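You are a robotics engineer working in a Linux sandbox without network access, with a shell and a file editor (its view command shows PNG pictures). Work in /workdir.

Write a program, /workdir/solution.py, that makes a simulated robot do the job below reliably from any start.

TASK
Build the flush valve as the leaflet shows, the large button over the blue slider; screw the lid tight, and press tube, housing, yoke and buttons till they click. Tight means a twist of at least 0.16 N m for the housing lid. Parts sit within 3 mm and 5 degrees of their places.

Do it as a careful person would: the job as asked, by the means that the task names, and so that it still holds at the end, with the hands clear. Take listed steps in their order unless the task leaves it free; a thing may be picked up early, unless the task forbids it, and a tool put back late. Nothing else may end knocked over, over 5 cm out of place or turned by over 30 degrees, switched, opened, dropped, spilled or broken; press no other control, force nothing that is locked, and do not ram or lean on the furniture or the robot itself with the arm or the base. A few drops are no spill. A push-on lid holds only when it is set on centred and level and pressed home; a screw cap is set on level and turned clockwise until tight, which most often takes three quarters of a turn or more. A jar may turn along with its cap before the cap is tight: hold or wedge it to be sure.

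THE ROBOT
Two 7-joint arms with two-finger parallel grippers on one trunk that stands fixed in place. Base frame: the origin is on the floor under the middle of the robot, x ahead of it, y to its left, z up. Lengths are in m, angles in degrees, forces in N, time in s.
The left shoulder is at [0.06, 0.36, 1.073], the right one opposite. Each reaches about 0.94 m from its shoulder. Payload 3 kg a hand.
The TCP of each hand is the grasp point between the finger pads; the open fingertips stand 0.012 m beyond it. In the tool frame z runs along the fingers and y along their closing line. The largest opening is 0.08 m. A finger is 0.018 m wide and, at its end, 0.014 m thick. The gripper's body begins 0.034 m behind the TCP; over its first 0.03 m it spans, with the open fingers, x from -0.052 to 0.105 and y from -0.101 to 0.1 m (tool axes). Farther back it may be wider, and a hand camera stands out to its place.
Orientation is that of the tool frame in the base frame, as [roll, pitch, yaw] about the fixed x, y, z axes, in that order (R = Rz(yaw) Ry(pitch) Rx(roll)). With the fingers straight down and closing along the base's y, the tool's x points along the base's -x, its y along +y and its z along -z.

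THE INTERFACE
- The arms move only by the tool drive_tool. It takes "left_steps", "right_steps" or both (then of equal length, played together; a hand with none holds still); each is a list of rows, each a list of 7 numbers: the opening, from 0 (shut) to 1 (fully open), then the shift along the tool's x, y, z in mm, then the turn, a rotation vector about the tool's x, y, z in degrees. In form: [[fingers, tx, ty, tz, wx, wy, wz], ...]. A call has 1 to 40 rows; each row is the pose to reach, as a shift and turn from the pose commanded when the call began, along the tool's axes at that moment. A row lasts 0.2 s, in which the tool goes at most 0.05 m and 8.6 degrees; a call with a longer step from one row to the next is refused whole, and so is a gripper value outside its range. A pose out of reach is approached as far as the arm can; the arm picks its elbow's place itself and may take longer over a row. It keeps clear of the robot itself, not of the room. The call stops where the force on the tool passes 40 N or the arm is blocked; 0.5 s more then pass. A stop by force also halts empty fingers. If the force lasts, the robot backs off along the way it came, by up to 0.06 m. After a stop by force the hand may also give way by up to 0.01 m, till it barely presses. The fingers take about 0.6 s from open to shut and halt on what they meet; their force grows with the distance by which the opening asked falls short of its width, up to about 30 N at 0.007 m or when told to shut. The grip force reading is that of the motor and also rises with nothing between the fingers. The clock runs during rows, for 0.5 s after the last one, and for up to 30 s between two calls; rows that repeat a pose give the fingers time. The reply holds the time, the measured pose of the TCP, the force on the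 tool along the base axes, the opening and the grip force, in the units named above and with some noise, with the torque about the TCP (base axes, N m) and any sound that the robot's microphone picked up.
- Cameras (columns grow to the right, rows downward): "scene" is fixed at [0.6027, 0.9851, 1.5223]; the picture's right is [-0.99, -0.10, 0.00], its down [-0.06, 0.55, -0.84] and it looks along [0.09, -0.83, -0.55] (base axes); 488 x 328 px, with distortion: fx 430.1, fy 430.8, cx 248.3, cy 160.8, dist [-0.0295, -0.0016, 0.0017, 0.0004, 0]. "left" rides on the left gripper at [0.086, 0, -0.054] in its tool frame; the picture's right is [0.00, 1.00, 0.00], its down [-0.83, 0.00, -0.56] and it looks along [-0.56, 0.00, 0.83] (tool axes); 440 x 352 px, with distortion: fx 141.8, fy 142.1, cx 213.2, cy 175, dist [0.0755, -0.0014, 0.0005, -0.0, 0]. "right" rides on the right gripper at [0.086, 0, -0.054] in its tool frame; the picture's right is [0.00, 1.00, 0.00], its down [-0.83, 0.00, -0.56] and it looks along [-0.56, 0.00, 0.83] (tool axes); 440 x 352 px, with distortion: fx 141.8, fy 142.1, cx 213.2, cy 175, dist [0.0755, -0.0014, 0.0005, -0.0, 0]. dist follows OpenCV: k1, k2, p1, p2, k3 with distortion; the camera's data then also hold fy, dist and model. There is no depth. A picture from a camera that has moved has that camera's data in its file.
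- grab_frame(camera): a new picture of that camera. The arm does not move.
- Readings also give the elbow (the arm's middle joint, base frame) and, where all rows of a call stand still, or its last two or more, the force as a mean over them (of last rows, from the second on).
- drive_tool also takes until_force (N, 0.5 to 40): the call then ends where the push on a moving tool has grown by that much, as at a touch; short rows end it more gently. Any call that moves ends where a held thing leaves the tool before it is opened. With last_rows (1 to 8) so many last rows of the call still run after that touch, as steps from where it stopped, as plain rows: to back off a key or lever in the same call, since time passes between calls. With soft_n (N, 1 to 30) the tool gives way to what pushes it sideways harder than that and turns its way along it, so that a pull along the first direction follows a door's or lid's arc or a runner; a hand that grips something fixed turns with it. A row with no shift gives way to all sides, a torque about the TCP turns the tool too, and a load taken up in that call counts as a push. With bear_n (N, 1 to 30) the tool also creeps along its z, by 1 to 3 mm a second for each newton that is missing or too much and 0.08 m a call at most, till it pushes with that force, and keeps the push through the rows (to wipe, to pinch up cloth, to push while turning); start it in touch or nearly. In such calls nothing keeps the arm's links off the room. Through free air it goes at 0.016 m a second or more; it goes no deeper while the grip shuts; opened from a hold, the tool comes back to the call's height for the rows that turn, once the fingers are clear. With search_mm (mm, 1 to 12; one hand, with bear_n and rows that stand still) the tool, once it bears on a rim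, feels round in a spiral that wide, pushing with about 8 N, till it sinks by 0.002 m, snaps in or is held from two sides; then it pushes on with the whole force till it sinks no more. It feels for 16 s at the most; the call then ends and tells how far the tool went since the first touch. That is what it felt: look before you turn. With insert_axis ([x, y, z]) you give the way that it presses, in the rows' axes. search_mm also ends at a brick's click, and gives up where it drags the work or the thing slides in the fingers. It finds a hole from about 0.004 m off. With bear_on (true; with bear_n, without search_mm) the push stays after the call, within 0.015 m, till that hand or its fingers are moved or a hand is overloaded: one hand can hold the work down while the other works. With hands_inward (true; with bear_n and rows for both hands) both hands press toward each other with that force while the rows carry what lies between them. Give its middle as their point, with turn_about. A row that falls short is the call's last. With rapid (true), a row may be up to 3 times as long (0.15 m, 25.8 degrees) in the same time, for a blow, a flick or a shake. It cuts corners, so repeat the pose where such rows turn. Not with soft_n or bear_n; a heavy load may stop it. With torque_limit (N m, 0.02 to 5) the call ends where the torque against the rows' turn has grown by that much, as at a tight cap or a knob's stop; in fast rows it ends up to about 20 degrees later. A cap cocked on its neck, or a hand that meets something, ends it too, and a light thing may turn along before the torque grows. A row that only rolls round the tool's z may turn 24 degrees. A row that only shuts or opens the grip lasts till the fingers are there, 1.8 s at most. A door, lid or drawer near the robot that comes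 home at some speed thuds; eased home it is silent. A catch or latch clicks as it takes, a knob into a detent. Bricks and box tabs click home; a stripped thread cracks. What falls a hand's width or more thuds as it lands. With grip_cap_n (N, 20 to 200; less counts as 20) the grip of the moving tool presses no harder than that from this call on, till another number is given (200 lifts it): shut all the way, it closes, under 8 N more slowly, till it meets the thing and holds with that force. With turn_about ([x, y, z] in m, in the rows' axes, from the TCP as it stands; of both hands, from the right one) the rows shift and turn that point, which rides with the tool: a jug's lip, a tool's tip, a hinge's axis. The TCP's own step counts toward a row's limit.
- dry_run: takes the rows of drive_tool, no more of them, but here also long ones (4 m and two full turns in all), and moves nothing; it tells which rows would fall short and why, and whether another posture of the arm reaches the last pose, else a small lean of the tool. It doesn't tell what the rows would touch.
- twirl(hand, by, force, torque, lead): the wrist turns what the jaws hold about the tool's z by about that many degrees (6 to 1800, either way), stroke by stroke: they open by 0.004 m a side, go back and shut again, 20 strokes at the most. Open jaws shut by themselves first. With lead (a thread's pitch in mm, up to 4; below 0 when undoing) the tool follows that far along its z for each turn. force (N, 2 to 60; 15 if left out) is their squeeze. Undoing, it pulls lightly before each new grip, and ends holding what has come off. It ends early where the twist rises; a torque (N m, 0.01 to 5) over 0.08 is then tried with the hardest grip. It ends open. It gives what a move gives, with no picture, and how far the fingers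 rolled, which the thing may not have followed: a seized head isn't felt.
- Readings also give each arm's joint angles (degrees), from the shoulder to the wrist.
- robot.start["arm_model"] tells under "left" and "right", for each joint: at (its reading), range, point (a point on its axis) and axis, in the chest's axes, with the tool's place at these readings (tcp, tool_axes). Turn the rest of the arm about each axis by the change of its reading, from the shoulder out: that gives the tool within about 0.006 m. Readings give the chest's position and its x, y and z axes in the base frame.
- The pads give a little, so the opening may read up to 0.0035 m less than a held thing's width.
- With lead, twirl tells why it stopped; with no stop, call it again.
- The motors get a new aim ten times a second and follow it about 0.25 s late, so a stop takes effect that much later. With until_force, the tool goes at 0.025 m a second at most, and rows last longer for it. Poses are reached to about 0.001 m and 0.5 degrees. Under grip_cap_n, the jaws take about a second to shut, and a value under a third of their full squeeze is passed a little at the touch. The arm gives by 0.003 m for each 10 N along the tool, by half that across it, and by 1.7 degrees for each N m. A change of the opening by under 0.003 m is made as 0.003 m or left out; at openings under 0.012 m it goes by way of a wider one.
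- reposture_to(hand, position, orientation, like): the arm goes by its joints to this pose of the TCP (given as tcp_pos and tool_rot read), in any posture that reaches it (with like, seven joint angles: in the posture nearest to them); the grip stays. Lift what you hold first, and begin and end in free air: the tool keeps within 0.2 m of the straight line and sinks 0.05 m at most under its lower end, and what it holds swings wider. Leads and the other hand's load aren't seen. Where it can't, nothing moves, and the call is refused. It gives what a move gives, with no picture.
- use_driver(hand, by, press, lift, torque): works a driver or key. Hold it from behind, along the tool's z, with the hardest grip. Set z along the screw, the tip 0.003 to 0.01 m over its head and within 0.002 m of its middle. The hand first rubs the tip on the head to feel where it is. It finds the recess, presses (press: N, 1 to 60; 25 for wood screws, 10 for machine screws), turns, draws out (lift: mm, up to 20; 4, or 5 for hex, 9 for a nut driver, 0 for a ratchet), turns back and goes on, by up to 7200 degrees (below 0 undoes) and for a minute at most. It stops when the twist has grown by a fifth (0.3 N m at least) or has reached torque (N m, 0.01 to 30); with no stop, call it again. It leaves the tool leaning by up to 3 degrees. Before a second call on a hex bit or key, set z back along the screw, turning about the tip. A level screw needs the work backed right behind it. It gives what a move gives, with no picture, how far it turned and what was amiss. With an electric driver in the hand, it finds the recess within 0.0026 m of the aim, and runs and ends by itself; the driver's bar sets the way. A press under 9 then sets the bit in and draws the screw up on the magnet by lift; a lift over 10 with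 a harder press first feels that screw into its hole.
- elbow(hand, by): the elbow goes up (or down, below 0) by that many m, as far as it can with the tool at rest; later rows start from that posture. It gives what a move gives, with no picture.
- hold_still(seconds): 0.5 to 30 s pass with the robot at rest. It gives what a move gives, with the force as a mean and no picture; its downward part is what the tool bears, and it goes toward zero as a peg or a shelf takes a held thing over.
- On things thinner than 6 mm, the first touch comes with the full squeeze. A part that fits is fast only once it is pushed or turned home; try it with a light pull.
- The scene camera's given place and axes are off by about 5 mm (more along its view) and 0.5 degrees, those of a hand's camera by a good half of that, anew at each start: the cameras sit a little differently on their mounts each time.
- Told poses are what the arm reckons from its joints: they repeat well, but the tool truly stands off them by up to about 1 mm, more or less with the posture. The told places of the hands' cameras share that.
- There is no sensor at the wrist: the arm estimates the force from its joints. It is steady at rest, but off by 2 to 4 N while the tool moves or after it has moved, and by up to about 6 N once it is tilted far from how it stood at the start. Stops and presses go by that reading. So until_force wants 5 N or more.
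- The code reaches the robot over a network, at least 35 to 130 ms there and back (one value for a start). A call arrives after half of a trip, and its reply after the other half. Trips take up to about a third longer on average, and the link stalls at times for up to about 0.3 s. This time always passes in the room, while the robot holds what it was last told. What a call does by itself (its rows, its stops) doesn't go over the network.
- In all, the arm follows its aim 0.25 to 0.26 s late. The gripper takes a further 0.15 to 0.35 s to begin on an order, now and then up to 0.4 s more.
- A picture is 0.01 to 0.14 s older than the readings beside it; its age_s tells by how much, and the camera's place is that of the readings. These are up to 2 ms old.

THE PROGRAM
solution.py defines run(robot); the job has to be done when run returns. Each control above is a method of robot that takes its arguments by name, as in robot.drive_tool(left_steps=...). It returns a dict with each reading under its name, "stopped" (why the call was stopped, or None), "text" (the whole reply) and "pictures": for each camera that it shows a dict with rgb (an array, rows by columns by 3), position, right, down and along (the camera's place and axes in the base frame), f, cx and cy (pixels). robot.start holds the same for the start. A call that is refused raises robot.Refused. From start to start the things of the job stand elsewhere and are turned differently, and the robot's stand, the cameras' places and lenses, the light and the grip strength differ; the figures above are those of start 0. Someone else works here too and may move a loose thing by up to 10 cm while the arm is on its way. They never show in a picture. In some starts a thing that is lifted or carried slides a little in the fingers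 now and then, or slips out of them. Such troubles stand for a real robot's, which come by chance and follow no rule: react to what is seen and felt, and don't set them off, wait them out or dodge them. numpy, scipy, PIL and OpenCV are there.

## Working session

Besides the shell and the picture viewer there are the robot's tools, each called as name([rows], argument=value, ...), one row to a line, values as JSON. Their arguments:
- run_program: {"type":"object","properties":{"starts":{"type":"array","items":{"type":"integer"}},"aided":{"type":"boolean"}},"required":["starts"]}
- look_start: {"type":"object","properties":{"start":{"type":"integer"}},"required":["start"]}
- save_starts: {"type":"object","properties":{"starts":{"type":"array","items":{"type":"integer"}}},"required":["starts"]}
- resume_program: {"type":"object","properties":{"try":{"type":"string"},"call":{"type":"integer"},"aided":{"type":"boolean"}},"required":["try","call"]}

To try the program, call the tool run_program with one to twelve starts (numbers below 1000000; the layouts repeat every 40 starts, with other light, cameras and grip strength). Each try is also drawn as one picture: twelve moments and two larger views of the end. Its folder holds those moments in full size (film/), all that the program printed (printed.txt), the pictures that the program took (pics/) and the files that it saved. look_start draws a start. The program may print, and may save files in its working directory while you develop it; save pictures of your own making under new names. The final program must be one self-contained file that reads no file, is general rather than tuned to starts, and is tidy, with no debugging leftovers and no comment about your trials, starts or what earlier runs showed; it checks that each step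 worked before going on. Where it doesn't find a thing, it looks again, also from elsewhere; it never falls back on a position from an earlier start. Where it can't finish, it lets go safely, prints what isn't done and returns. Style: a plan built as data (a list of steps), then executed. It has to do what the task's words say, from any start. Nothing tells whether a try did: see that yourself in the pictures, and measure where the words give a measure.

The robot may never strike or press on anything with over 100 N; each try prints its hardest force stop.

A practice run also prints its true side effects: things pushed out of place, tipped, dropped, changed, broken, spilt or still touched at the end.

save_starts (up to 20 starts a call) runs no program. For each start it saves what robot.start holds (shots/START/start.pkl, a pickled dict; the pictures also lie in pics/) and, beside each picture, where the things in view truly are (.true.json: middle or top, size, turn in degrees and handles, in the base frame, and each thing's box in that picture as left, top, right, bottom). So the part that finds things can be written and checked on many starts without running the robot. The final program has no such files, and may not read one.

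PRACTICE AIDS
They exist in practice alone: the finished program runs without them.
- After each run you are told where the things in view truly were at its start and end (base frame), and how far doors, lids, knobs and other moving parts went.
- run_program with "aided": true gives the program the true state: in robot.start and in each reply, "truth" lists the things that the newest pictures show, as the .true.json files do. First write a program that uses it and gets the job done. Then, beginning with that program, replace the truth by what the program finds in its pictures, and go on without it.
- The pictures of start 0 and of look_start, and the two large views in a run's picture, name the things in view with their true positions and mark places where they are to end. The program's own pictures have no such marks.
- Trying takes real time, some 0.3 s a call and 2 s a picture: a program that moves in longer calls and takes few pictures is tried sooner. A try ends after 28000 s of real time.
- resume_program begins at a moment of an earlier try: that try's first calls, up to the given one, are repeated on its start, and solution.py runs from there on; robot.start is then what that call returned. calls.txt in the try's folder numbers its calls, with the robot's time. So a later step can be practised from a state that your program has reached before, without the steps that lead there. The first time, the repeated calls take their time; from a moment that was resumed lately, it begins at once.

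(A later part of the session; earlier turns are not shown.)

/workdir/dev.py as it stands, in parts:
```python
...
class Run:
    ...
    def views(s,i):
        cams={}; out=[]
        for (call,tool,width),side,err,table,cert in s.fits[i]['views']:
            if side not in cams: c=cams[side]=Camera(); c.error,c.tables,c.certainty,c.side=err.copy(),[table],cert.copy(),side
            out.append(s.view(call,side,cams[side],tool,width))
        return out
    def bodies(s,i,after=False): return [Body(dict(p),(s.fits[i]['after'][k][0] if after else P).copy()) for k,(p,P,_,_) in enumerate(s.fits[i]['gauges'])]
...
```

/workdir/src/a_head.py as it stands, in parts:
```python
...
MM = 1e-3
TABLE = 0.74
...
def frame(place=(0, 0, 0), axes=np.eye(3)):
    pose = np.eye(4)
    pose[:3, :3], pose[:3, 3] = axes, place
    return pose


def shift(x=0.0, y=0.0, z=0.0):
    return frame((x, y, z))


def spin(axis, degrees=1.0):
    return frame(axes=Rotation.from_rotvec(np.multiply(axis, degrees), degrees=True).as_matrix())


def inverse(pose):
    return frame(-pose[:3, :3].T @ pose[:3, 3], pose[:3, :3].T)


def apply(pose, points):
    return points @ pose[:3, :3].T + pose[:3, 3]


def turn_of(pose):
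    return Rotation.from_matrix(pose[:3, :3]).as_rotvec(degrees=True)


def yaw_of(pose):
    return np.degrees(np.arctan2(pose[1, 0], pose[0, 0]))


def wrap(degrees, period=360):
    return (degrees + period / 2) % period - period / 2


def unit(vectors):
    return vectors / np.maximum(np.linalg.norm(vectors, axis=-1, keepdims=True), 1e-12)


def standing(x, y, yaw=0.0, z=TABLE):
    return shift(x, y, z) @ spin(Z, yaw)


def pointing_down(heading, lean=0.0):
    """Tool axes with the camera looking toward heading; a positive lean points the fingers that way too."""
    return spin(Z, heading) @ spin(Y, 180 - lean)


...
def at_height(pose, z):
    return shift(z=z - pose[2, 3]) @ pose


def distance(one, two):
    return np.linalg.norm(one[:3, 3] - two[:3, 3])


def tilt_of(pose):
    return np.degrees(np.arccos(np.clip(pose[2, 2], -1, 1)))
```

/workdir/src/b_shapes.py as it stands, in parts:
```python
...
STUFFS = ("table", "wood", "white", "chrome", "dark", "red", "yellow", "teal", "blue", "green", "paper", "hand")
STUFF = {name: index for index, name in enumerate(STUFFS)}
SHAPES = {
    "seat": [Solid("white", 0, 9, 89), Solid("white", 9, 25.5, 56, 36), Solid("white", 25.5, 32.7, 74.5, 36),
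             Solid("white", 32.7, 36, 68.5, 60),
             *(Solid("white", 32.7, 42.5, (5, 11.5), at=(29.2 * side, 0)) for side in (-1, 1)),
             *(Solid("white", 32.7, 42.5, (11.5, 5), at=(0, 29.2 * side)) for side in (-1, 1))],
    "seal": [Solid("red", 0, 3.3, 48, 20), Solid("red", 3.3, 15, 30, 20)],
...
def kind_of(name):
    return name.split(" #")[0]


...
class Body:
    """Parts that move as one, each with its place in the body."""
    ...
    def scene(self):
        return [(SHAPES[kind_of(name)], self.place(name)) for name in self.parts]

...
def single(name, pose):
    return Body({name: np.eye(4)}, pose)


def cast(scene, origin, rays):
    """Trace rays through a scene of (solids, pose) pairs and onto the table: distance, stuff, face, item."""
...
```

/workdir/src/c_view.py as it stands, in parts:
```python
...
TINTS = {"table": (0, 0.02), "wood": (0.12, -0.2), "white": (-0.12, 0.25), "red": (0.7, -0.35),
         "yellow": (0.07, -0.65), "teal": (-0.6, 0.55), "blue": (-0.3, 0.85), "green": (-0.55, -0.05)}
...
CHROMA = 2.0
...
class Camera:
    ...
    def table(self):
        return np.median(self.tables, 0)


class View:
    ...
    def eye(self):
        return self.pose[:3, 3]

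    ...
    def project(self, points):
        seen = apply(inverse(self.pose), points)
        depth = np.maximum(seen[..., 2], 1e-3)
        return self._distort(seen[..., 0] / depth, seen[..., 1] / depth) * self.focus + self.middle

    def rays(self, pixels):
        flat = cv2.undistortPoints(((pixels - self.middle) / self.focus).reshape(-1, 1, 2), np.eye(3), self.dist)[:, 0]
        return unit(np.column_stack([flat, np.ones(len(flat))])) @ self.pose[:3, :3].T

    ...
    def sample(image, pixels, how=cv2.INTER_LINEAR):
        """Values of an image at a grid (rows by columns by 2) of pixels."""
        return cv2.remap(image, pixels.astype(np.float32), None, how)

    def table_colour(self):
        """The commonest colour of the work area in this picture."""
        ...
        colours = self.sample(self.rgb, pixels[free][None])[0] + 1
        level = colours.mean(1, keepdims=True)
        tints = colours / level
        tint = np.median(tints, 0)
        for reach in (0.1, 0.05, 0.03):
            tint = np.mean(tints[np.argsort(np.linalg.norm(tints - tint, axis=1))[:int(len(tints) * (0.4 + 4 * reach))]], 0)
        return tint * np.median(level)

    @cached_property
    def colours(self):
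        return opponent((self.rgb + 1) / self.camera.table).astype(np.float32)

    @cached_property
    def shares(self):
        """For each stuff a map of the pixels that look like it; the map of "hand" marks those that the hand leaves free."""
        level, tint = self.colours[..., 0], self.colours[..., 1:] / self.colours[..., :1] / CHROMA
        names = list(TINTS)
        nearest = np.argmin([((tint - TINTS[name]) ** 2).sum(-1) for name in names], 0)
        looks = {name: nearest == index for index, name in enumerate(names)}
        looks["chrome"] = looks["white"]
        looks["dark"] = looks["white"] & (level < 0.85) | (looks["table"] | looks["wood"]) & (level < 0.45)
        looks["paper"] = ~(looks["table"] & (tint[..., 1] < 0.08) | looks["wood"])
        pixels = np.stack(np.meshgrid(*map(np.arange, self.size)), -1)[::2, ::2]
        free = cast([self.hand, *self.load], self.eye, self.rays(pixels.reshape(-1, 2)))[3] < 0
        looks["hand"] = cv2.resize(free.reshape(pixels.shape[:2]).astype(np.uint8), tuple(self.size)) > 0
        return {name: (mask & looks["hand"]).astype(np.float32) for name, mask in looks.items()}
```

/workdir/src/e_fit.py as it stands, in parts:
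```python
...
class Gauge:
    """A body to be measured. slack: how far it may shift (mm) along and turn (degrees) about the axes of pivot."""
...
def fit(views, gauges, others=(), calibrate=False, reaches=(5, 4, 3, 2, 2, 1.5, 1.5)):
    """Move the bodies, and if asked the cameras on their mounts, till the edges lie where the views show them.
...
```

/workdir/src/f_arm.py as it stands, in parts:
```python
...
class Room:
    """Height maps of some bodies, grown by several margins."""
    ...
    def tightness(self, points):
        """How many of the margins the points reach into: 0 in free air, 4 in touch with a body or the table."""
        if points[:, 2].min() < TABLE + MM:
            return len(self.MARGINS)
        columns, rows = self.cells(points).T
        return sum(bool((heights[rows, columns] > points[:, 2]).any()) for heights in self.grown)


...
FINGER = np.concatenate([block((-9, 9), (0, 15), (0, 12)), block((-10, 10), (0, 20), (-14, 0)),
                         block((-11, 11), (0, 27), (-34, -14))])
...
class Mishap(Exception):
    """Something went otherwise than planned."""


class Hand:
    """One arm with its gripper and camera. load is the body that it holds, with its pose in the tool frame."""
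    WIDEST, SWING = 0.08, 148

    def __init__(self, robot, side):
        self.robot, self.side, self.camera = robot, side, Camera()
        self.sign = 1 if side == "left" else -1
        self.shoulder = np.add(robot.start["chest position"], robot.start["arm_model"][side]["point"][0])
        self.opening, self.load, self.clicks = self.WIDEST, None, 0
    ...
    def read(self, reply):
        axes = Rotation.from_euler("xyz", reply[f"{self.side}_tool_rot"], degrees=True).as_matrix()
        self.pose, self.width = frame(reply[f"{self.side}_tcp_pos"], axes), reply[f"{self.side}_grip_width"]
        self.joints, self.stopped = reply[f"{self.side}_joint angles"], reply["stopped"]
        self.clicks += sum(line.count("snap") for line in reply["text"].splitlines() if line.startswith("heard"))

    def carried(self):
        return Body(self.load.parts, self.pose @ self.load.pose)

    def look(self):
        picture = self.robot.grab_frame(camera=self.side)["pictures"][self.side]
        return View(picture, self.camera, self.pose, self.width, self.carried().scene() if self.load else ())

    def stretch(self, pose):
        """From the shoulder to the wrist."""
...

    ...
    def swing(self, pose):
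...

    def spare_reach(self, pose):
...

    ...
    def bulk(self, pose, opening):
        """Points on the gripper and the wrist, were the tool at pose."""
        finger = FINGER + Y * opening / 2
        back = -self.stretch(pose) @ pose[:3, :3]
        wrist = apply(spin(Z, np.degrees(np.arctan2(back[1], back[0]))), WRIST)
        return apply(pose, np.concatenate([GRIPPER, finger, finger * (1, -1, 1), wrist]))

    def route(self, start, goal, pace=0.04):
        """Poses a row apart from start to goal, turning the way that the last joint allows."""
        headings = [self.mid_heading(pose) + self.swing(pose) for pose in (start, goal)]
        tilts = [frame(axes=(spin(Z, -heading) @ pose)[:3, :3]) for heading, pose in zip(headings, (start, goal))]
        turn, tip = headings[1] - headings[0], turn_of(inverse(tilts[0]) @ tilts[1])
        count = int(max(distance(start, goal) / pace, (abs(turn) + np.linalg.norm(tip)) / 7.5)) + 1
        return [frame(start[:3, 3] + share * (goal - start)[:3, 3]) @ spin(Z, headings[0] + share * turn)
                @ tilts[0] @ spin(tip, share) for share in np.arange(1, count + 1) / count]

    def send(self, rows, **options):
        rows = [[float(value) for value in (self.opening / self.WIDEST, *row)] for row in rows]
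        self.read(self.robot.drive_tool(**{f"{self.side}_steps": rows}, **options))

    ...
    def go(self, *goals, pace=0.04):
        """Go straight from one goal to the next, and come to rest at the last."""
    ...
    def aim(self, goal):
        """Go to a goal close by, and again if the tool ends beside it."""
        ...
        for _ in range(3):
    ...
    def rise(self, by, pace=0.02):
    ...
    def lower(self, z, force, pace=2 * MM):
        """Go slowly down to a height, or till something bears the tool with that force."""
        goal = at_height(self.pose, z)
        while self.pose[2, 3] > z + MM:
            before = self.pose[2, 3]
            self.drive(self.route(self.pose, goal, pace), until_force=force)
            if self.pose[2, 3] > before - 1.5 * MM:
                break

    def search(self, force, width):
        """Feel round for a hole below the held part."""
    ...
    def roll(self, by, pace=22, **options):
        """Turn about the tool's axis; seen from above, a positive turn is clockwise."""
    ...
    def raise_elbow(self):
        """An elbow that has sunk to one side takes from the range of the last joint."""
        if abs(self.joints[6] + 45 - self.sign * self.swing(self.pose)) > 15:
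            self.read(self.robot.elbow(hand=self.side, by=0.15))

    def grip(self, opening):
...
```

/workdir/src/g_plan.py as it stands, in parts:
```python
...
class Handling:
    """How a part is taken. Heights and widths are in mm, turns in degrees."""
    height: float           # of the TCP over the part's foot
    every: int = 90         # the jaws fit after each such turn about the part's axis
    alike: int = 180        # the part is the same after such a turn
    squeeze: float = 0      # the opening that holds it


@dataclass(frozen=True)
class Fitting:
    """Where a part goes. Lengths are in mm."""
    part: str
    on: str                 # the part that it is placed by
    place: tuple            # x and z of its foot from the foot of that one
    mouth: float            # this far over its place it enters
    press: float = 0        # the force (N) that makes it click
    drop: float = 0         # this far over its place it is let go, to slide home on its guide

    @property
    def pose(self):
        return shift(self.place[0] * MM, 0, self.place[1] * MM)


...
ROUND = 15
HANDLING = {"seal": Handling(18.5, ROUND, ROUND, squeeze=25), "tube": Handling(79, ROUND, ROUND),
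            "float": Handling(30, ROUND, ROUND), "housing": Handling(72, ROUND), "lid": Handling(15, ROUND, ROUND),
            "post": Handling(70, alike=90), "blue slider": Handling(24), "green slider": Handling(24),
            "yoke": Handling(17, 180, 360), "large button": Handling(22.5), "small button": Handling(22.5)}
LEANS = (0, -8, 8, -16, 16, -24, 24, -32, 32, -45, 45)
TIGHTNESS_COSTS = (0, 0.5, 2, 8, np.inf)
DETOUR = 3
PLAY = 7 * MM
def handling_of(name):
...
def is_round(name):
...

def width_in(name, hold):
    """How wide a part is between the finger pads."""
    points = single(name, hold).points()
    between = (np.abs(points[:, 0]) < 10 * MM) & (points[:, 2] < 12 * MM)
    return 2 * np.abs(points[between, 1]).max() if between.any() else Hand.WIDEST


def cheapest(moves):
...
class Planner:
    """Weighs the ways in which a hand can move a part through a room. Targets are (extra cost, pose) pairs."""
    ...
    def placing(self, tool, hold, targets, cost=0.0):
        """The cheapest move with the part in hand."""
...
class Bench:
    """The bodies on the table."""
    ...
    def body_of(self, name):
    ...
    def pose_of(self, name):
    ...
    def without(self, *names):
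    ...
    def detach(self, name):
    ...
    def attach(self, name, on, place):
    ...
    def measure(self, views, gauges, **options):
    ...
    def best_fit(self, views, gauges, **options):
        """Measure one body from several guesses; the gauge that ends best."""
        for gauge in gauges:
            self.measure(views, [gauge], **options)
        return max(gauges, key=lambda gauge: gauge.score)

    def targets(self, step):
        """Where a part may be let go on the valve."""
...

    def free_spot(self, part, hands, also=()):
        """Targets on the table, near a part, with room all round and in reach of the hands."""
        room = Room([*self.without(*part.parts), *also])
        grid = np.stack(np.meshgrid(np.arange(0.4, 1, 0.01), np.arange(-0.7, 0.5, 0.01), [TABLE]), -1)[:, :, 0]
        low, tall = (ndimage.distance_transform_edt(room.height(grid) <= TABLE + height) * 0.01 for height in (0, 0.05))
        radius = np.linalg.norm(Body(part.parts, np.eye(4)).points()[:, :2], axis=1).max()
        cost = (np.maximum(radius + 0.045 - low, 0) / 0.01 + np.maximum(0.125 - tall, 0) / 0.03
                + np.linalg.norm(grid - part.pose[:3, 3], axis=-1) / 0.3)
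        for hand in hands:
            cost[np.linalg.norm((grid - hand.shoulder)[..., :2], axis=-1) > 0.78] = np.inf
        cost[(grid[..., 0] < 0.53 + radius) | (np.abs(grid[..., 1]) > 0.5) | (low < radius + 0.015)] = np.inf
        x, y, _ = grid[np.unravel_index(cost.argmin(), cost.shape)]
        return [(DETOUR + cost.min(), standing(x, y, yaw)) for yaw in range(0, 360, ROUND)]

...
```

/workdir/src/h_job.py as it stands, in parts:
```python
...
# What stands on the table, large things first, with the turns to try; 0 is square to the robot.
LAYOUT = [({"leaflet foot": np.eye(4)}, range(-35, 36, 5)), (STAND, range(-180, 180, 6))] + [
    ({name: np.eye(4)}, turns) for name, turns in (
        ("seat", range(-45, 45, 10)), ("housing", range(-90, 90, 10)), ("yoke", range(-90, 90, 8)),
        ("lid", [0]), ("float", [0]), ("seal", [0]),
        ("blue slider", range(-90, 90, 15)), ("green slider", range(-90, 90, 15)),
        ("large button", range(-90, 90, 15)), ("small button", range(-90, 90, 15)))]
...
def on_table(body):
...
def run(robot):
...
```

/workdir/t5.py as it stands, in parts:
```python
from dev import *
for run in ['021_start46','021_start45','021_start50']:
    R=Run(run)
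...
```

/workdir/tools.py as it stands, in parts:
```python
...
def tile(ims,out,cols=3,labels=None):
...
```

```bash
cd /workdir; python3 - <<'E'
import pickle,glob
for f in sorted(glob.glob('runs/*/rec.pkl')):
    r=pickle.load(open(f,'rb')); g=[c[2]['right_grip_force'] for c in r['calls'] if 'right_grip_force' in c[2] and c[2]['right_grip_width']>0.04]
    print(f,max(g))
E
python3 - <<'E'
s=open('/workdir/src/c_view.py').read()
a=s.index("    @cached_property\n    def shares")
s=s[:a]+'''    @cached_property
    def shares(self):
        """For each stuff a map of the pixels that look like it; the map of "hand" marks those that the hand leaves free."""
        level, tint = self.colours[..., 0], self.colours[..., 1:] / self.colours[..., :1] / CHROMA
        nearest = np.argmin([((tint - np.float32(each)) ** 2).sum(-1) for each in TINTS.values()], 0)
        looks = {name: nearest == index for index, name in enumerate(TINTS)}
        looks["chrome"] = looks["white"]
        looks["dark"] = looks["white"] & (level < 0.85) | (looks["table"] | looks["wood"]) & (level < 0.45)
        looks["paper"] = ~(looks["table"] & (tint[..., 1] < 0.08) | looks["wood"])
        pixels = np.stack(np.meshgrid(*map(np.arange, self.size)), -1)[::2, ::2]
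        free = cast([self.hand, *self.load], self.eye, self.rays(pixels.reshape(-1, 2)))[3] < 0
        looks["hand"] = cv2.resize(free.reshape(pixels.shape[:2]).astype(np.uint8), tuple(self.size)) > 0
        return np.stack([looks[name] & looks["hand"] for name in STUFFS], -1) * np.uint8(255)
'''
open('/workdir/src/c_view.py','w').write(s)
E
cat > src/d_find.py <<'E'


# ---------------------------------------------------------------- finding things

class Survey:
    """Several pictures merged into maps of the table, one for each height and stuff."""
    CELL = 2 * MM

    def __init__(self, views, low=(0.46, -0.66), high=(1.12, 0.5)):
        self.views, self.layers = views, {}
        self.grid = np.stack(np.meshgrid(*(np.arange(a, b, self.CELL) for a, b in zip(low, high)), [0]), -1)[:, :, 0]

    def layer(self, stuff, level):
        """The share of the pictures that show this stuff at each place, level cells above the table."""
        if level not in self.layers:
            size, total = self.grid.shape[1::-1], 0
            points = cv2.resize(self.grid, None, fx=0.25, fy=0.25) + Z * (TABLE + level * self.CELL)
            for view in self.views:
                weight = np.maximum(unit(view.eye - points)[..., 2:], 0) ** 4
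                pixels, weight = (cv2.resize(np.float32(each), size) for each in (view.project(points), weight))
                total = total + weight[..., None] * view.sample(view.shares, pixels)
            self.layers[level] = np.uint8(255 * (total / (total[..., [STUFF["hand"]]] + 2.5)) ** 2)
        return self.layers[level][..., stuff] / np.float32(255)

    def match(self, body):
        """How well each place looks like the top of a body (given at the origin), with nothing of its kind around it."""
        reach = int(np.abs(body.points()[:, :2]).max() / self.CELL) + 6
        across = np.arange(-reach, reach + 1) * self.CELL
        origins = np.stack(np.meshgrid(across, across, [TABLE + 1]), -1).reshape(-1, 3)
        far, stuff, _, item = (values.reshape(len(across), -1) for values in
                               cast(body.scene(), origins, np.tile(-Z, (len(origins), 1))))
        level, solid = 2 * np.round((1 - far) / self.CELL / 2).astype(int), item >= 0
        main = np.bincount(stuff[solid]).argmax()
        gap, nearest = ndimage.distance_transform_edt(~ndimage.binary_fill_holes(solid), return_indices=True)

        def share(kind, mask, levels=level):
            return sum(cv2.filter2D(self.layer(kind, height), -1, np.float32(mask & (levels == height)))
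                       for height in np.unique(levels[mask])) / mask.sum()

        score = share(main, solid & (stuff == main))
        for kind in set(stuff[solid]) - {main}:
            score *= 0.7 + 0.3 * share(kind, solid & (stuff == kind))
        return score - share(main, (gap > 1) & (gap < 5), level[tuple(nearest)])

    def find(self, parts, poses, room):
        """The best (score, body) for parts that lie like one of poses, at a place that the room leaves free."""
        free = room.height(self.grid) <= TABLE
        best = (-np.inf, None)
        for pose in poses:
            score = np.where(free, self.match(Body(parts, pose)), -1)
            cell = np.unravel_index(score.argmax(), score.shape)
            if score[cell] > best[0]:
                best = (score[cell], Body(parts, frame(self.grid[cell]) @ pose))
        return best
E
cat > t7.py <<'E'
from dev import *
import time,resource,cProfile,pstats
R=Run('021_start46'); views=R.views(0)
for c in {v.camera for v in views}: c.error=np.eye(4)
def f():
    maps=Survey(views); bodies=[]
    for parts,turns in LAYOUT:
        t=time.process_time()
        score,body=maps.find(dict(parts),[standing(0,0,turn-90) for turn in turns],Room(bodies))
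        bodies.append(single("leaflet", body.pose) if "leaflet foot" in parts else body); print(list(parts)[0],round(score,2),body.pose[:2,3],round(yaw_of(body.pose)),round(time.process_time()-t,1))
    t=time.process_time(); fit(views,[on_table(b) for b in bodies[1:]],calibrate=True); print('fit',time.process_time()-t)
cProfile.run('f()','tmp/prof'); pstats.Stats('tmp/prof').sort_stats('tottime').print_stats(8)
print(resource.getrusage(resource.RUSAGE_SELF).ru_maxrss/1024)
print([b.pose[:2,3] for b in R.bodies(0)])
E
python3 t7.py | cut -c1-400
```

```text
runs/019_start42/rec.pkl 41.6
runs/021_start45/rec.pkl 29.6
runs/021_start46/rec.pkl 0.2
runs/021_start50/rec.pkl 34.6
leaflet foot 0.47 [ 0.928 -0.032] -95 1.2
stand 0.44 [ 0.818 -0.3  ] -66 3.3
seat 0.71 [ 0.658 -0.066] -85 0.9
housing 0.6 [0.702 0.1  ] -90 1.2
yoke 0.79 [ 0.612 -0.436] -92 1.6
lid 0.62 [0.602 0.226] -90 0.0
float 0.49 [0.59 0.14] -90 0.0
seal 0.57 [0.626 0.068] -90 0.2
blue slider 0.48 [ 0.56 -0.16] -105 0.2
green slider 0.6 [ 0.696 -0.182] -105 0.2
large button 0.5 [ 0.678 -0.23 ] -90 0.3
small button 0.5 [ 0.67  -0.288] -120 0.3
fit 5.476954633999998
Fri Dec 25 04:52:03 2026    tmp/prof

         3931522 function calls (3931476 primitive calls) in 13.803 seconds

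   Ordered by: internal time
   List reduced from 299 to 8 due to restriction <8>

   ncalls  tottime  percall  cumtime  percall filename:lineno(function)
      707    5.987    0.008    5.987    0.008 {filter2D}
     2634    0.794    0.000    0.794    0.000 {remap}
    46287    0.771    0.000    0.776    0.000 /workdir/src/b_shapes.py:14(_crossing)
      707    0.610    0.001    2.036    0.003 /workdir/src/d_find.py:13(layer)
    36476    0.422    0.000    1.413    0.000 /workdir/src/b_shapes.py:26(hit)
    45958    0.411    0.000    0.411    0.000 {method 'reduce' of 'numpy.ufunc' objects}
     3080    0.389    0.000    1.126    0.000 /workdir/src/b_shapes.py:40(outline)
     2190    0.265    0.000    1.836    0.001 /workdir/src/b_shapes.py:126(cast)


278.4453125
[array([ 0.818, -0.3  ]), array([ 0.66 , -0.066]), array([0.704, 0.1  ]), array([ 0.614, -0.436]), array([0.602, 0.226]), array([0.59 , 0.138]), array([0.628, 0.066]), array([ 0.562, -0.162]), array([ 0.696, -0.182]), array([ 0.68, -0.23]), array([ 0.672, -0.288])]
```

```bash
cd /workdir; python3 - <<'E'
import pickle,json,glob,numpy as np
r=pickle.load(open('runs/021_start45/rec.pkl','rb'))
print(r['start']['arm_model']['right'])
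out={}
for s in range(40):
    t=json.load(open(glob.glob(f'shots/{s}/pics/*scene*.true.json')[0]))
    for x in t: out.setdefault(x['name'],[]).append(x['yaw'])
for k,v in out.items(): print(k,len(v),min(v),max(v))
print(r['calls'][2][2]['truth'][:3])
E
```

```text
{'at': [-3.19, -10.35, 0.28, 135.77, 0.07, 54.51, -2.88], 'range': [[-164.0, 164.0], [-99.0, 99.0], [-164.0, 164.0], [6.0, 174.0], [-164.0, 164.0], [-33.0, 179.0], [-209.0, 119.0]], 'point': [[0.06, -0.36, 0.0], [0.06, -0.36, 0.0], [0.0033, -0.3568, 0.3109], [0.0844, -0.361, 0.3257], [0.4446, -0.3795, 0.1703], [0.4446, -0.3795, 0.1703], [0.5326, -0.384, 0.0634]], 'axis': [[0.0, 0.0, 1.0], [0.0557, 0.9985, 0.0], [-0.1794, 0.01, 0.9837], [0.0509, 0.9987, -0.0009], [0.8138, -0.042, -0.5796], [0.0516, 0.9987, 0.0001], [0.0012, 0.0, -1.0]], 'slides': [False, False, False, False, False, False, False], 'tcp': [0.5328, -0.384, -0.0366], 'tool_axes': [[-1.0, 0.0014, -0.0012], [0.0014, 1.0, 0.0], [0.0012, 0.0, -1.0]]}Traceback (most recent call last):
  File "<stdin>", line 7, in <module>
TypeError: string indices must be integers, not 'str'
```

```bash
cd /workdir; python3 - <<'E'
import pickle,json,glob,numpy as np
r=pickle.load(open('runs/021_start45/rec.pkl','rb'))
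out={}
for s in range(40):
    t=json.load(open(glob.glob(f'shots/{s}/pics/*scene*.true.json')[0])); t=t if isinstance(t,list) else t['things']
    for x in t: out.setdefault(x['name'],[]).append(x['yaw'])
for k,v in out.items(): print(k,len(v),min(v),max(v))
print(r['calls'][2][2]['truth'][:2])
print([t for t in r['calls'][180][2]['truth'] if 'lid' in t['name']])
E
```

```text
valve seat 40 -127.0 -54.0
valve seal 40 -127.0 -51.0
ring float 40 -126.0 -57.0
guide post 80 -127.0 -59.0
level slider 80 -139.0 -42.0
lift tube 40 -127.0 -59.0
valve housing 40 -118.0 -42.0
housing lid 40 -129.0 -52.0
button yoke 40 -134.0 -58.0
large push button 40 -118.0 -45.0
small push button 40 -128.0 -63.0
post stand 29 -127.0 -65.0
valve leaflet 5 -99.0 -82.0
[{'name': 'valve seat', 'centre': [0.724, -0.065, 0.761], 'size': [0.088, 0.088, 0.043], 'yaw': -110.0, 'tilt': 0, 'foot_top_z': [0.74, 0.783]}, {'name': 'valve seal', 'centre': [0.584, -0.025, 0.748], 'size': [0.048, 0.048, 0.016], 'yaw': -77.0, 'tilt': 0, 'foot_top_z': [0.74, 0.756]}]
[{'name': 'level slider', 'centre': [0.647, -0.243, 0.752], 'size': [0.02, 0.026, 0.024], 'yaw': -118.0, 'tilt': 0, 'foot_top_z': [0.74, 0.764]}, {'name': 'level slider', 'centre': [0.557, -0.225, 0.752], 'size': [0.02, 0.026, 0.024], 'yaw': -100.0, 'tilt': 0, 'foot_top_z': [0.74, 0.764]}, {'name': 'housing lid', 'centre': [0.652, 0.006, 0.748], 'size': [0.058, 0.058, 0.016], 'yaw': -43.0, 'tilt': 180, 'foot_top_z': [0.74, 0.756]}]
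```

```bash
cd /workdir; python3 - <<'E'
def sub(path, pairs):
    s=open(path).read()
    for a,b in pairs:
        assert s.count(a)==1,(path,a,s.count(a))
        s=s.replace(a,b)
    open(path,'w').write(s)
sub('src/d_find.py',[("cv2.resize(self.grid, None, fx=0.25, fy=0.25)","cv2.resize(self.grid, (size[0] // 4, size[1] // 4))")])
sub('src/f_arm.py',[
('''    """Something went otherwise than planned."""

''','''    """Something went otherwise than planned."""


class Lost(Mishap):
    """A part is not where it was thought to be."""

    def __init__(self, part, why="is not where it was"):
        super().__init__(f"the {part} {why}")
        self.part = part

'''),
('''    def carried(self):''','''    def order(self, control, **arguments):
        try:
            self.read(getattr(self.robot, control)(**arguments))
        except self.robot.Refused as refusal:
            raise Mishap(f"the {self.side} arm refused a move: {refusal}") from None
        if self.load and self.empty:
            raise Lost(*self.load.parts, "has slipped out of the fingers")

    @property
    def empty(self):
        return self.width < 3 * MM or "left the tool" in (self.stopped or "")

    def carried(self):'''),
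('''self.read(self.robot.drive_tool(**{f"{self.side}_steps": rows}, **options))''','''self.order("drive_tool", **{f"{self.side}_steps": rows}, **options)'''),
('''        goal = at_height(self.pose, z)
        while self.pose[2, 3] > z + MM:
''','''        goal, clicks = at_height(self.pose, z), self.clicks
        while self.pose[2, 3] > z + MM and self.clicks == clicks:
'''),
('''        if abs(self.joints[6] + 45 - self.sign * self.swing(self.pose)) > 15:
            self.read(self.robot.elbow(hand=self.side, by=0.15))''','''        if abs(self.joints[6] + 45 - self.sign * self.swing(self.pose)) > 15:
            self.order("elbow", hand=self.side, by=0.15)'''),
('''        """Points on the gripper and the wrist, were the tool at pose."""
        finger = FINGER + Y * opening / 2
''','''        """Points on the gripper and the wrist, were the tool at pose."""
        finger = FINGER + Y * opening / 2
'''),
('''    def route(self, start''','''    def sweeps(self, pose):
        """Points on the hand as it is now and on its load, were the tool at pose."""
        load = apply(pose, self.load.points()[::2]) if self.load else np.zeros((0, 3))
        return np.vstack([self.bulk(pose, max(self.width, self.opening)), load])

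    def route(self, start'''),
])
sub('src/g_plan.py',[
('''    squeeze: float = 0      # the opening that holds it
''','''    squeeze: float = 0      # the opening that holds it
    lies: tuple = ()        # how else it can lie on the table: tipped that far, after such a turn about its axis
'''),
('''    drop: float = 0         # this far over its place it is let go, to slide home on its guide
''','''    tips: float = 0         # the opening at which the fingertips fit on its top
    drop: float = 0         # this far over its place it is let go, to slide home on its guide
'''),
('''HANDLING = {"seal": Handling(18.5, ROUND, ROUND, squeeze=25), "tube": Handling(79, ROUND, ROUND),
            "float": Handling(30, ROUND, ROUND), "housing": Handling(72, ROUND), "lid": Handling(15, ROUND, ROUND),
            "post": Handling(70, alike=90), "blue slider": Handling(24), "green slider": Handling(24),
            "yoke": Handling(17, 180, 360), "large button": Handling(22.5), "small button": Handling(22.5)}
''','''SIDE, END, BACK = (90, 0), (90, 90), (180, 0)
HANDLING = {
    "seal": Handling(18.5, ROUND, ROUND, squeeze=25, lies=(BACK,)),
    "tube": Handling(79, ROUND, ROUND, lies=((93, 0),)),
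    "float": Handling(30, ROUND, ROUND, lies=(SIDE,)),
    "housing": Handling(72, ROUND, lies=(SIDE, (90, -20), (90, 20), BACK)),
    "lid": Handling(15, ROUND, ROUND, lies=(SIDE, BACK)),
    "post": Handling(70, alike=90, lies=(SIDE,)),
    "blue slider": Handling(24, lies=(SIDE, END)),
    "green slider": Handling(24, lies=(SIDE, END)),
    "yoke": Handling(17, 180, 360, lies=((63, 0), (63, 180), BACK)),
    "large button": Handling(22.5, lies=(SIDE, END, BACK)),
    "small button": Handling(22.5, lies=(SIDE, END, BACK)),
}
'''),
('''def width_in(name, hold):''','''def resting_poses(name):
    """The ways in which a part can lie on the table, with its middle over the origin."""
    for tip, turn in ((0, 0), *handling_of(name).lies):
        pose = spin(X, tip) @ spin(Z, turn)
        points = single(name, pose).points()
        x, y, _ = (points.min(0) + points.max(0)) / 2
        yield shift(-x, -y, TABLE - points[:, 2].min()) @ pose


def width_in(name, hold):'''),
('''    def free_spot(self''','''    def place_for(self, step, pose):
        """Of the places that a part may have on the valve, the one that is turned most like pose."""
        alike, place = handling_of(step.part).alike, self.pose_of(step.on) @ step.pose
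        return place @ spin(Z, alike * round(yaw_of(inverse(place) @ pose) / alike))

    def in_place(self, step):
        pose = self.pose_of(step.part)
        off = inverse(self.place_for(step, pose)) @ pose
        return np.linalg.norm(off[:3, 3]) < 2.7 * MM and tilt_of(off) < 4 and (is_round(step.part) or abs(yaw_of(off)) < 8)

    def free_spot(self'''),
])
E
cat > src/h_job.py <<'E'


# ---------------------------------------------------------------- the job

STAND = {"stand": np.eye(4), "tube": shift(-58 * MM, 0, 16 * MM),
         "post #1": shift(4 * MM, 0, 8 * MM), "post #2": shift(58 * MM, 0, 8 * MM)}
# What stands on the table, large things first, with the turns to try; 0 is square to the robot.
LAYOUT = [({"leaflet foot": np.eye(4)}, range(-35, 36, 5)), (STAND, range(-180, 180, 6))] + [
    ({name: np.eye(4)}, turns) for name, turns in (
        ("seat", range(-45, 45, 10)), ("housing", range(-90, 90, 10)), ("yoke", range(-90, 90, 8)),
        ("lid", [0]), ("float", [0]), ("seal", [0]),
        ("blue slider", range(-90, 90, 15)), ("green slider", range(-90, 90, 15)),
        ("large button", range(-90, 90, 15)), ("small button", range(-90, 90, 15)))]
LOOKOUTS = {"left": [(0.70, 0.15)], "right": [(0.70, -0.10), (0.72, -0.33)]}
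FEELERS = [np.zeros(3)] + [apply(spin(Z, turn), 1.3 * MM * X) for turn in (0, 180, 60, 240, 120, 300)]
SEEN = 0.35
PITCH = 3 * MM
PUSH = 23


def on_table(body, turn=0):
    """A gauge for a body that rests on the table, from a guess that is turned by so much."""
    points = body.points()
    pivot = frame((points.min(0) + points.max(0)) / 2) if tilt_of(body.pose) > 30 else frame(body.pose[:3, 3])
    if turn:
        body = Body(body.parts, pivot @ spin(Z, turn) @ inverse(pivot) @ body.pose)
    turnless = all(map(is_round, body.parts)) and abs(body.pose[2, 2]) > 0.9
    return Gauge(body, (10, 10, 0, 0, 0, 0 if turnless else 10), pivot)


def top_of(*bodies):
    return max(body.points()[:, 2].max() for body in bodies)


class Job:
    def __init__(self, robot):
        self.left, self.right, self.bench = Hand(robot, "left"), Hand(robot, "right"), Bench()
        self.hands, self.clicked = (self.left, self.right), set()

    # ---- getting about

    def travel(self, hand, goal):
        """Rise, go across clear of everything, and come down to goal."""
        room, start = Room(self.bench.bodies), hand.pose
        for z in np.arange(max(start[2, 3], goal[2, 3]), 1.2, 0.01):
            up, over = at_height(start, z), at_height(goal, z)
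            if z > 1.05 or not any(room.tightness(hand.sweeps(pose)) for pose in [up, *hand.route(up, over, 0.02)]):
                break
        hand.go(up, over, goal)

    def park(self, hand):
        goal = shift(0.63, 0.6 * hand.sign, 1.0) @ pointing_down(0)
        if distance(hand.pose, goal) > 0.01:
            self.travel(hand, goal)

    def use(self, hand):
        self.park(self.left if hand is self.right else self.right)
        hand.raise_elbow()
        return hand

    def circle(self, hand, x, y, z, count=3):
        """Pictures from all round, with the tool upright at this place or as near as it gets."""
        room, tool = Room(self.bench.bodies), shift(x, y, z) @ pointing_down(0)
        while tool[2, 3] < 1.05 and any(room.tightness(hand.sweeps(tool @ spin(Z, turn))) for turn in range(0, 360, 15)):
            tool = shift(z=0.01) @ tool
        while hand.spare_reach(tool) < 0:
            tool = frame(-0.01 * unit(hand.stretch(tool) * (1, 1, 0))) @ tool
        turn = np.copysign(360 / count, hand.swing(hand.pose))
        self.travel(self.use(hand), tool @ spin(Z, hand.swing(tool) - turn * (count - 1) / 2))
        views = [hand.look()]
        for _ in range(count - 1):
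            hand.roll(turn)
            views.append(hand.look())
        return views

    # ---- looking

    def sweep(self):
        views = [view for hand in self.hands for x, y in LOOKOUTS[hand.side] for view in self.circle(hand, x, y, 0.95, 4)]
        for view in views:
            view.camera.tables.append(view.table_colour())
        return views

    def refresh(self, name, views, turns=(0,), **options):
        """Measure anew where the body stands that this part belongs to, trying these turns from how it stood."""
        body = self.bench.body_of(name)
        guesses = [on_table(Body(body.parts, body.pose), turn) for turn in turns]
        if len(guesses) > 1:
            guesses = [self.bench.best_fit(views, guesses, reaches=(5, 3, 2, 1.5))]
        gauge = self.bench.best_fit(views, guesses, **options)
        if gauge.score < SEEN:
            raise Lost(name)
        body.pose = gauge.body.pose

    def inspect(self, turns=range(-40, 41, 10)):
        """Measure the valve from close by and all round."""
        valve = self.bench.valve
        views = self.circle(self.right, *valve.pose[:2, 3], top_of(valve) + 0.03)
        self.refresh("seat", views, turns, calibrate=True)

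    def guesses(self, body, maps):
        """Where the maps show a body, for each way in which it can rest; for a part also its way onto the valve."""
        name, room = next(iter(body.parts)), Room(self.bench.without(*body.parts))
        if name in HANDLING or kind_of(name) in HANDLING:
            rests, turns = resting_poses(name), range(0, 360, 12)
        else:
            rests, turns = [standing(0, 0, yaw_of(body.pose))], range(-42, 43, 6)
        for rest in rests:
            poses = [rest] if is_round(name) and abs(rest[2, 2]) > 0.9 else [spin(Z, turn) @ rest for turn in turns]
            score, found = maps.find(body.parts, poses, room)
            if score > 0.15:
                yield on_table(found)
        for step in FITTINGS:
            if step.part == name and step.on in self.bench.valve.parts:
                for height in np.arange(0, step.mouth + 4, 4) * MM:
                    pose = shift(z=height) @ self.bench.place_for(step, body.pose)
                    yield Gauge(single(name, pose), (2, 2, 2, 3, 3, 0 if is_round(name) else 3))

    def relocate(self, name):
        """Look for a part round its last place, then all over the table."""
        for hand in self.hands:
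            if hand.load and name in hand.load.parts:
                self.release(hand) if hand.empty else self.put_away(hand)
        body = self.bench.body_of(name)
        near = body.pose[:2, 3]
        far = self.right.spare_reach(frame(body.pose[:3, 3]) @ pointing_down(0)) < -0.05 and near[1] > 0
        hand = self.left if far else self.right
        height = 0.96 + (hand.load.points()[:, 2].max() if hand.load else 0)
        for wide in (False, True):
            views = self.sweep() if wide else self.circle(hand, *near, height, 4)
            maps = Survey(views) if wide else Survey(views, near - 0.2, near + 0.2)
            gauge = self.bench.best_fit(views, list(self.guesses(body, maps)))
            if gauge and gauge.score > SEEN + 0.1:
                body.pose = gauge.body.pose
                return self.inspect() if body is self.bench.valve else None
        raise Lost(name, "was not found")

    def check_load(self, hand, view, slides=(0,)):
        """Measure how the part sits in the fingers, were it to have slid down by so many mm."""
        name, = hand.load.parts
        guesses = [Gauge(single(name, shift(z=-slide * MM) @ hand.carried().pose), (0.7, 0.2, 1, 0.2, 1, 0), hand.pose)
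                   for slide in slides]
        self.bench.best_fit([view], guesses, reaches=(3, 2, 1.5, 1.5))
        gauge = max(zip(slides, guesses), key=lambda each: each[1].score - 0.006 * each[0])[1]
        if gauge.score < 0.3:
            raise Lost(name, "does not sit in the fingers as it did")
        if not handling_of(name).squeeze or gauge is not guesses[0]:
            hand.load.pose = inverse(hand.pose) @ gauge.body.pose

    # ---- handling

    def take(self, name, move):
        hand, planned = self.use(move.hand), self.bench.pose_of(name)
        width, squeeze = width_in(name, move.hold), handling_of(name).squeeze * MM
        hand.opening = min(width + 2 * PLAY, hand.WIDEST)
        tool = planned @ inverse(move.hold)
        alone = len(self.bench.body_of(name).parts) == 1
        for clearance in (0.08, 0.025):
            self.travel(hand, at_height(tool, top_of(single(name, planned)) + clearance))
            self.refresh(name, [hand.look()], range(0, handling_of(name).alike, 90) if alone else [0])
            change = inverse(planned) @ self.bench.pose_of(name)
            if np.linalg.norm(change[:3, 3]) > 8 * MM or np.linalg.norm(turn_of(change)) > 12:
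                raise Mishap(f"the {name} has moved")
            tool = self.bench.pose_of(name) @ inverse(move.hold)
        hand.go(at_height(tool, hand.pose[2, 3]))
        hand.lower(tool[2, 3], 8, pace=4 * MM)
        if hand.pose[2, 3] > tool[2, 3] + 2.5 * MM:
            hand.rise(0.04)
            raise Lost(name, "could not be reached")
        hand.grip(squeeze)
        if not squeeze and abs(hand.width - width) > 3.5 * MM:
            hand.grip(width + 2 * PLAY)
            hand.rise(0.04)
            raise Lost(name, "was not gripped as meant")
        off = inverse(hand.pose) @ tool
        hand.load = self.bench.detach(name)
        hand.load.pose = shift(off[0, 3], 0, off[2, 3]) @ spin(Y, turn_of(off)[1]) @ move.hold
        self.check_load(hand, hand.look())
        hand.rise(0.03, pace=0.01)

    def release(self, hand):
        part, (name,) = hand.carried(), hand.load.parts
        opening = width_in(name, hand.load.pose) + PLAY
        hand.load = None
        self.bench.bodies.append(part)
        hand.grip(opening)
        hand.rise(max(top_of(part) + 0.025 - hand.pose[2, 3], 0.02), pace=0.01)
        return part

    def set_down(self, hand, target):
        self.travel(hand, shift(z=0.025) @ target @ inverse(hand.load.pose))
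        hand.lower(max(hand.pose[2, 3] + TABLE - hand.carried().points()[:, 2].min() - 2 * MM, TABLE + 0.014), 6)
        part = self.release(hand)
        part.pose = standing(*part.pose[:2, 3], yaw_of(part.pose))

    def way_aside(self, name, also=()):
        """The cheapest move of a part to a spot where the right hand takes it easily."""
        part = single(name, self.bench.pose_of(name))
        return cheapest(self.bench.move(hand, name, self.bench.free_spot(part, (hand, self.right), also))
                        for hand in (self.right, self.left))

    def fetch(self, step):
        """Get a part into the right hand, by way of a free spot if that is better."""
        for _ in range(3):
            upright = tilt_of(self.bench.pose_of(step.part)) < 20
            move = upright and self.bench.move(self.right, step.part, self.bench.targets(step))
            aside = None if move and move.cost < DETOUR else self.way_aside(step.part)
            best = cheapest([move, aside])
            if not best:
                break
            self.take(step.part, best)
            if best is move:
                return
            self.set_down(best.hand, best.target)
        raise Mishap(f"there is no way to take the {step.part}")

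    def insert(self, step):
        """Put the part that the right hand holds in its place."""
        hand, bench = self.use(self.right), self.bench
        move = Planner(hand, step.part, Room(bench.bodies)).placing(hand.pose, hand.load.pose, bench.targets(step))
        if not move:
            self.put_away(hand)
            raise Mishap(f"the {step.part} has to be taken anew")

        def goal(height):
            return shift(z=(height - step.drop) * MM) @ move.target @ inverse(hand.load.pose)

        self.travel(hand, goal(step.mouth + 12))
        view = hand.look()
        self.check_load(hand, view, slides=(0, 3, 6, 9))
        gauge = on_table(Body(bench.valve.parts, bench.valve.pose))
        fit([view], [gauge], hand.carried().scene())
        if gauge.score < SEEN or distance(gauge.body.pose, bench.valve.pose) > 2 * MM:
            raise Lost("seat")
        home, hover, hand.clicks = goal(step.drop)[2, 3], goal(step.mouth + 7), 0
        entered = home + min(step.mouth / 2, 7) * MM
        for offset in FEELERS:
            hand.aim(frame(offset) @ hover)
            hand.lower(home - (0 if step.drop else 3 * MM), 7)
            if hand.pose[2, 3] < entered:
                break
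            hover = at_height(hover, hand.pose[2, 3] + 3 * MM)
            hand.rise(3 * MM)
        else:
            hand.aim(hover)
            hand.search(8, 4)
            hand.lower(home, 7)
        if hand.pose[2, 3] > entered:
            hand.go(at_height(hand.pose, goal(step.mouth + 12)[2, 3]), pace=0.01)
            self.inspect()
            raise Mishap(f"the {step.part} did not go in")
        if step.press:
            hand.lower(home - 0.025, step.press, pace=MM)
        if hand.clicks:
            self.clicked.add(step.part)
        self.release(hand)

    def put_away(self, hand):
        name, = hand.load.parts
        spots = self.bench.free_spot(hand.carried(), (hand, self.right))
        move = Planner(hand, name, Room(self.bench.bodies)).placing(hand.pose, hand.load.pose, spots)
        self.set_down(hand, move.target if move else standing(*spots[0][1][:2, 3], yaw_of(hand.carried().pose)))

    def verify(self, step):
        """See that the part sits in its place, and count it to the valve."""
        bench, name = self.bench, step.part
        valve, part = bench.valve, bench.body_of(name)
        place = inverse(valve.pose) @ bench.place_for(step, part.pose)
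        part.pose = valve.pose @ place
        views = self.circle(self.right, *valve.pose[:2, 3], top_of(valve, part) + 0.03)
        whole = on_table(Body({**valve.parts, name: place}, valve.pose))
        bench.measure(views, [whole], reaches=(5, 4, 3, 2))
        if whole.score < SEEN:
            raise Lost("seat")
        valve.pose, part.pose = whole.body.pose, whole.body.place(name)
        gauge = Gauge(part, (2, 2, 2, 1, 1, 0 if is_round(name) else 3))
        bench.measure(views, [on_table(valve), gauge], calibrate=True, reaches=(3, 2, 1.5, 1.5))
        if name not in self.clicked and (gauge.score < SEEN or not bench.in_place(step)):
            raise Lost(name, "does not sit in its place")
        off = inverse(valve.pose @ place) @ part.pose
        bench.detach(name)
        valve.parts[name] = place @ standing(*off[:2, 3], yaw_of(off), 0)

    # ---- steps

    def survey(self):
        """Find everything on the table, and with that how the cameras sit on the hands."""
        views, bodies = self.sweep(), []
        maps = Survey(views)
        for parts, turns in LAYOUT:
            score, body = maps.find(dict(parts), [standing(0, 0, turn - 90) for turn in turns], Room(bodies))
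            if score < 0.2:
                raise Mishap(f"the {next(iter(parts))} was not found")
            bodies.append(single("leaflet", body.pose) if "leaflet foot" in parts else body)
        self.bench.bodies = bodies
        self.bench.measure(views, [on_table(body) for body in bodies[1:]], calibrate=True)

    def make_room(self, steps):
        """Set aside the parts that the growing valve would bar the way to."""
        future = copy.deepcopy(self.bench)
        for step in steps:
            move = future.move(self.right, step.part, future.targets(step))
            near = np.linalg.norm((future.pose_of(step.part) - future.valve.pose)[:2, 3]) < 0.17
            if near and "housing" in future.valve.parts and (not move or move.cost > DETOUR):
                aside = self.way_aside(step.part, [future.valve])
                if aside:
                    self.take(step.part, aside)
                    self.set_down(aside.hand, aside.target)
            future.attach(step.part, step.on, step.pose)

    def install(self, step):
        if not self.right.load and not self.bench.in_place(step):
            self.fetch(step)
        if self.right.load:
            self.insert(step)
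        self.verify(step)

    def press(self, step):
        """Press a part down with the fingertips, if it has not clicked yet."""
        hand, part = self.right, single(step.part, self.bench.pose_of(step.part))
        if step.part in self.clicked:
            return
        hand.opening, hand.clicks = step.tips * MM, 0
        tool = min((shift(*part.pose[:2, 3], top_of(part) + 0.03) @ pointing_down(yaw_of(part.pose) + turn)
                    for turn in (0, 180)), key=lambda pose: abs(hand.swing(pose)))
        self.travel(self.use(hand), tool)
        hand.lower(top_of(part) - 0.015, 33, pace=MM)
        hand.rise(0.03)
        self.inspect([0])
        if not hand.clicks:
            print(f"No click was heard from the {step.part}.")

    def stroke(self, by, **options):
        """Take the lid anew and turn it clockwise under a push.

        Tells if the twist stopped that, and how far the valve turned along while the fingers stayed on the lid."""
        hand, valve = self.right, self.bench.valve
        width = 2 * SHAPES["lid"][0].outer[0]
        tool = frame(apply(valve.place("lid"), Z * 20 * MM)) @ pointing_down(0)
        tool = tool @ spin(Z, hand.swing(tool) - by / 2)
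        hand.opening = width + 2 * PLAY
        self.travel(self.use(hand), shift(z=0.03) @ tool)
        hand.lower(tool[2, 3], 8, pace=4 * MM)
        hand.grip(0)
        if abs(hand.width - width) > 4 * MM or hand.pose[2, 3] > tool[2, 3] + 3 * MM:
            hand.grip(width + 2 * PLAY)
            hand.rise(0.04)
            raise Lost("seat")
        hand.send([np.zeros(6)] * 3, bear_n=PUSH, bear_on=True)
        hand.roll(by, bear_n=PUSH, **options)
        stopped, sunk = bool(hand.stopped), (by / 2 - hand.swing(hand.pose)) / 360 * PITCH
        held = hand.pose[2, 3] > tool[2, 3] - sunk - 6 * MM
        hand.grip(width + 2 * PLAY)
        hand.rise(0.03)
        lowest = valve.parts["housing"] @ shift(z=SHAPES["housing"][0].z[1])
        valve.parts["lid"] = at_height(lowest, max(lowest[2, 3], valve.parts["lid"][2, 3] - sunk))
        before = yaw_of(valve.pose)
        self.inspect(range(0, -170, -14))
        return stopped, held * wrap(before - yaw_of(valve.pose))

    def tighten(self):
        """Pressed down with PUSH the valve holds on the table up to about 0.24 N m: once it turns along, the lid is tight."""
        for _ in range(9):
            snug, spun = self.stroke(250, pace=8, torque_limit=0.18)
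            if (snug or spun > 20) and self.stroke(50, pace=4)[1] > 28:
                return
        raise Mishap("the lid did not get tight")

    def attempt(self, action, *details):
        """Carry out a step; after a mishap look for what is missing and begin the step again."""
        lost = []
        for _ in range(8):
            try:
                while lost:
                    self.relocate(lost[-1])
                    lost.pop()
                getattr(self, action)(*details)
                return True
            except Mishap as mishap:
                print(f"{action}: {mishap}")
                if isinstance(mishap, Lost) and mishap.part not in lost:
                    lost.append(mishap.part)
        return False

    def finish(self):
        for hand in self.hands:
            if hand.load:
                self.release(hand) if hand.empty else self.put_away(hand)
            self.park(hand)


FITTINGS = [
    Fitting("seal", "seat", (0, 34), mouth=9),
    Fitting("tube", "seal", (0, 4), mouth=11, press=26),
    Fitting("float", "tube", (0, 18), mouth=78, drop=18),
    Fitting("housing", "seat", (0, 34), mouth=100, press=30, tips=36),
    Fitting("lid", "housing", (0, 87), mouth=13),
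    Fitting("post #1", "housing", (-40.8, 30), mouth=14.5),
    Fitting("post #2", "housing", (40.8, 30), mouth=14.5),
    Fitting("blue slider", "housing", (-40.8, 44.5), mouth=65.5, drop=11),
    Fitting("green slider", "housing", (40.8, 44.5), mouth=65.5, drop=11),
    Fitting("yoke", "housing", (0, 102.5), mouth=7.5, press=25, tips=22),
    Fitting("large button", "yoke", (-12.3, 16.5), mouth=8.3, press=20),
    Fitting("small button", "yoke", (17.8, 16.5), mouth=8.3, press=20),
]
PLAN = [("survey",), ("make_room", FITTINGS), ("inspect",)]
for fitting in FITTINGS:
    PLAN += [("install", fitting)] + [("press", fitting)] * bool(fitting.press) + [("tighten",)] * (fitting.part == "lid")


def run(robot):
    job = Job(robot)
    for index, step in enumerate(PLAN):
        if not job.attempt(*step):
            print("Not done:", ", ".join(" ".join([action, *(each.part for each in details if isinstance(each, Fitting))])
                                         for action, *details in PLAN[index:]))
            break
    job.attempt("finish")
E
python3 - <<'E'
s=open('/workdir/src/g_plan.py').read()
s=s.replace("return max(gauges, key=lambda gauge: gauge.score)","return max(gauges, key=lambda gauge: gauge.score, default=None)")
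open('/workdir/src/g_plan.py','w').write(s)
E
```

```text
(no output)
```

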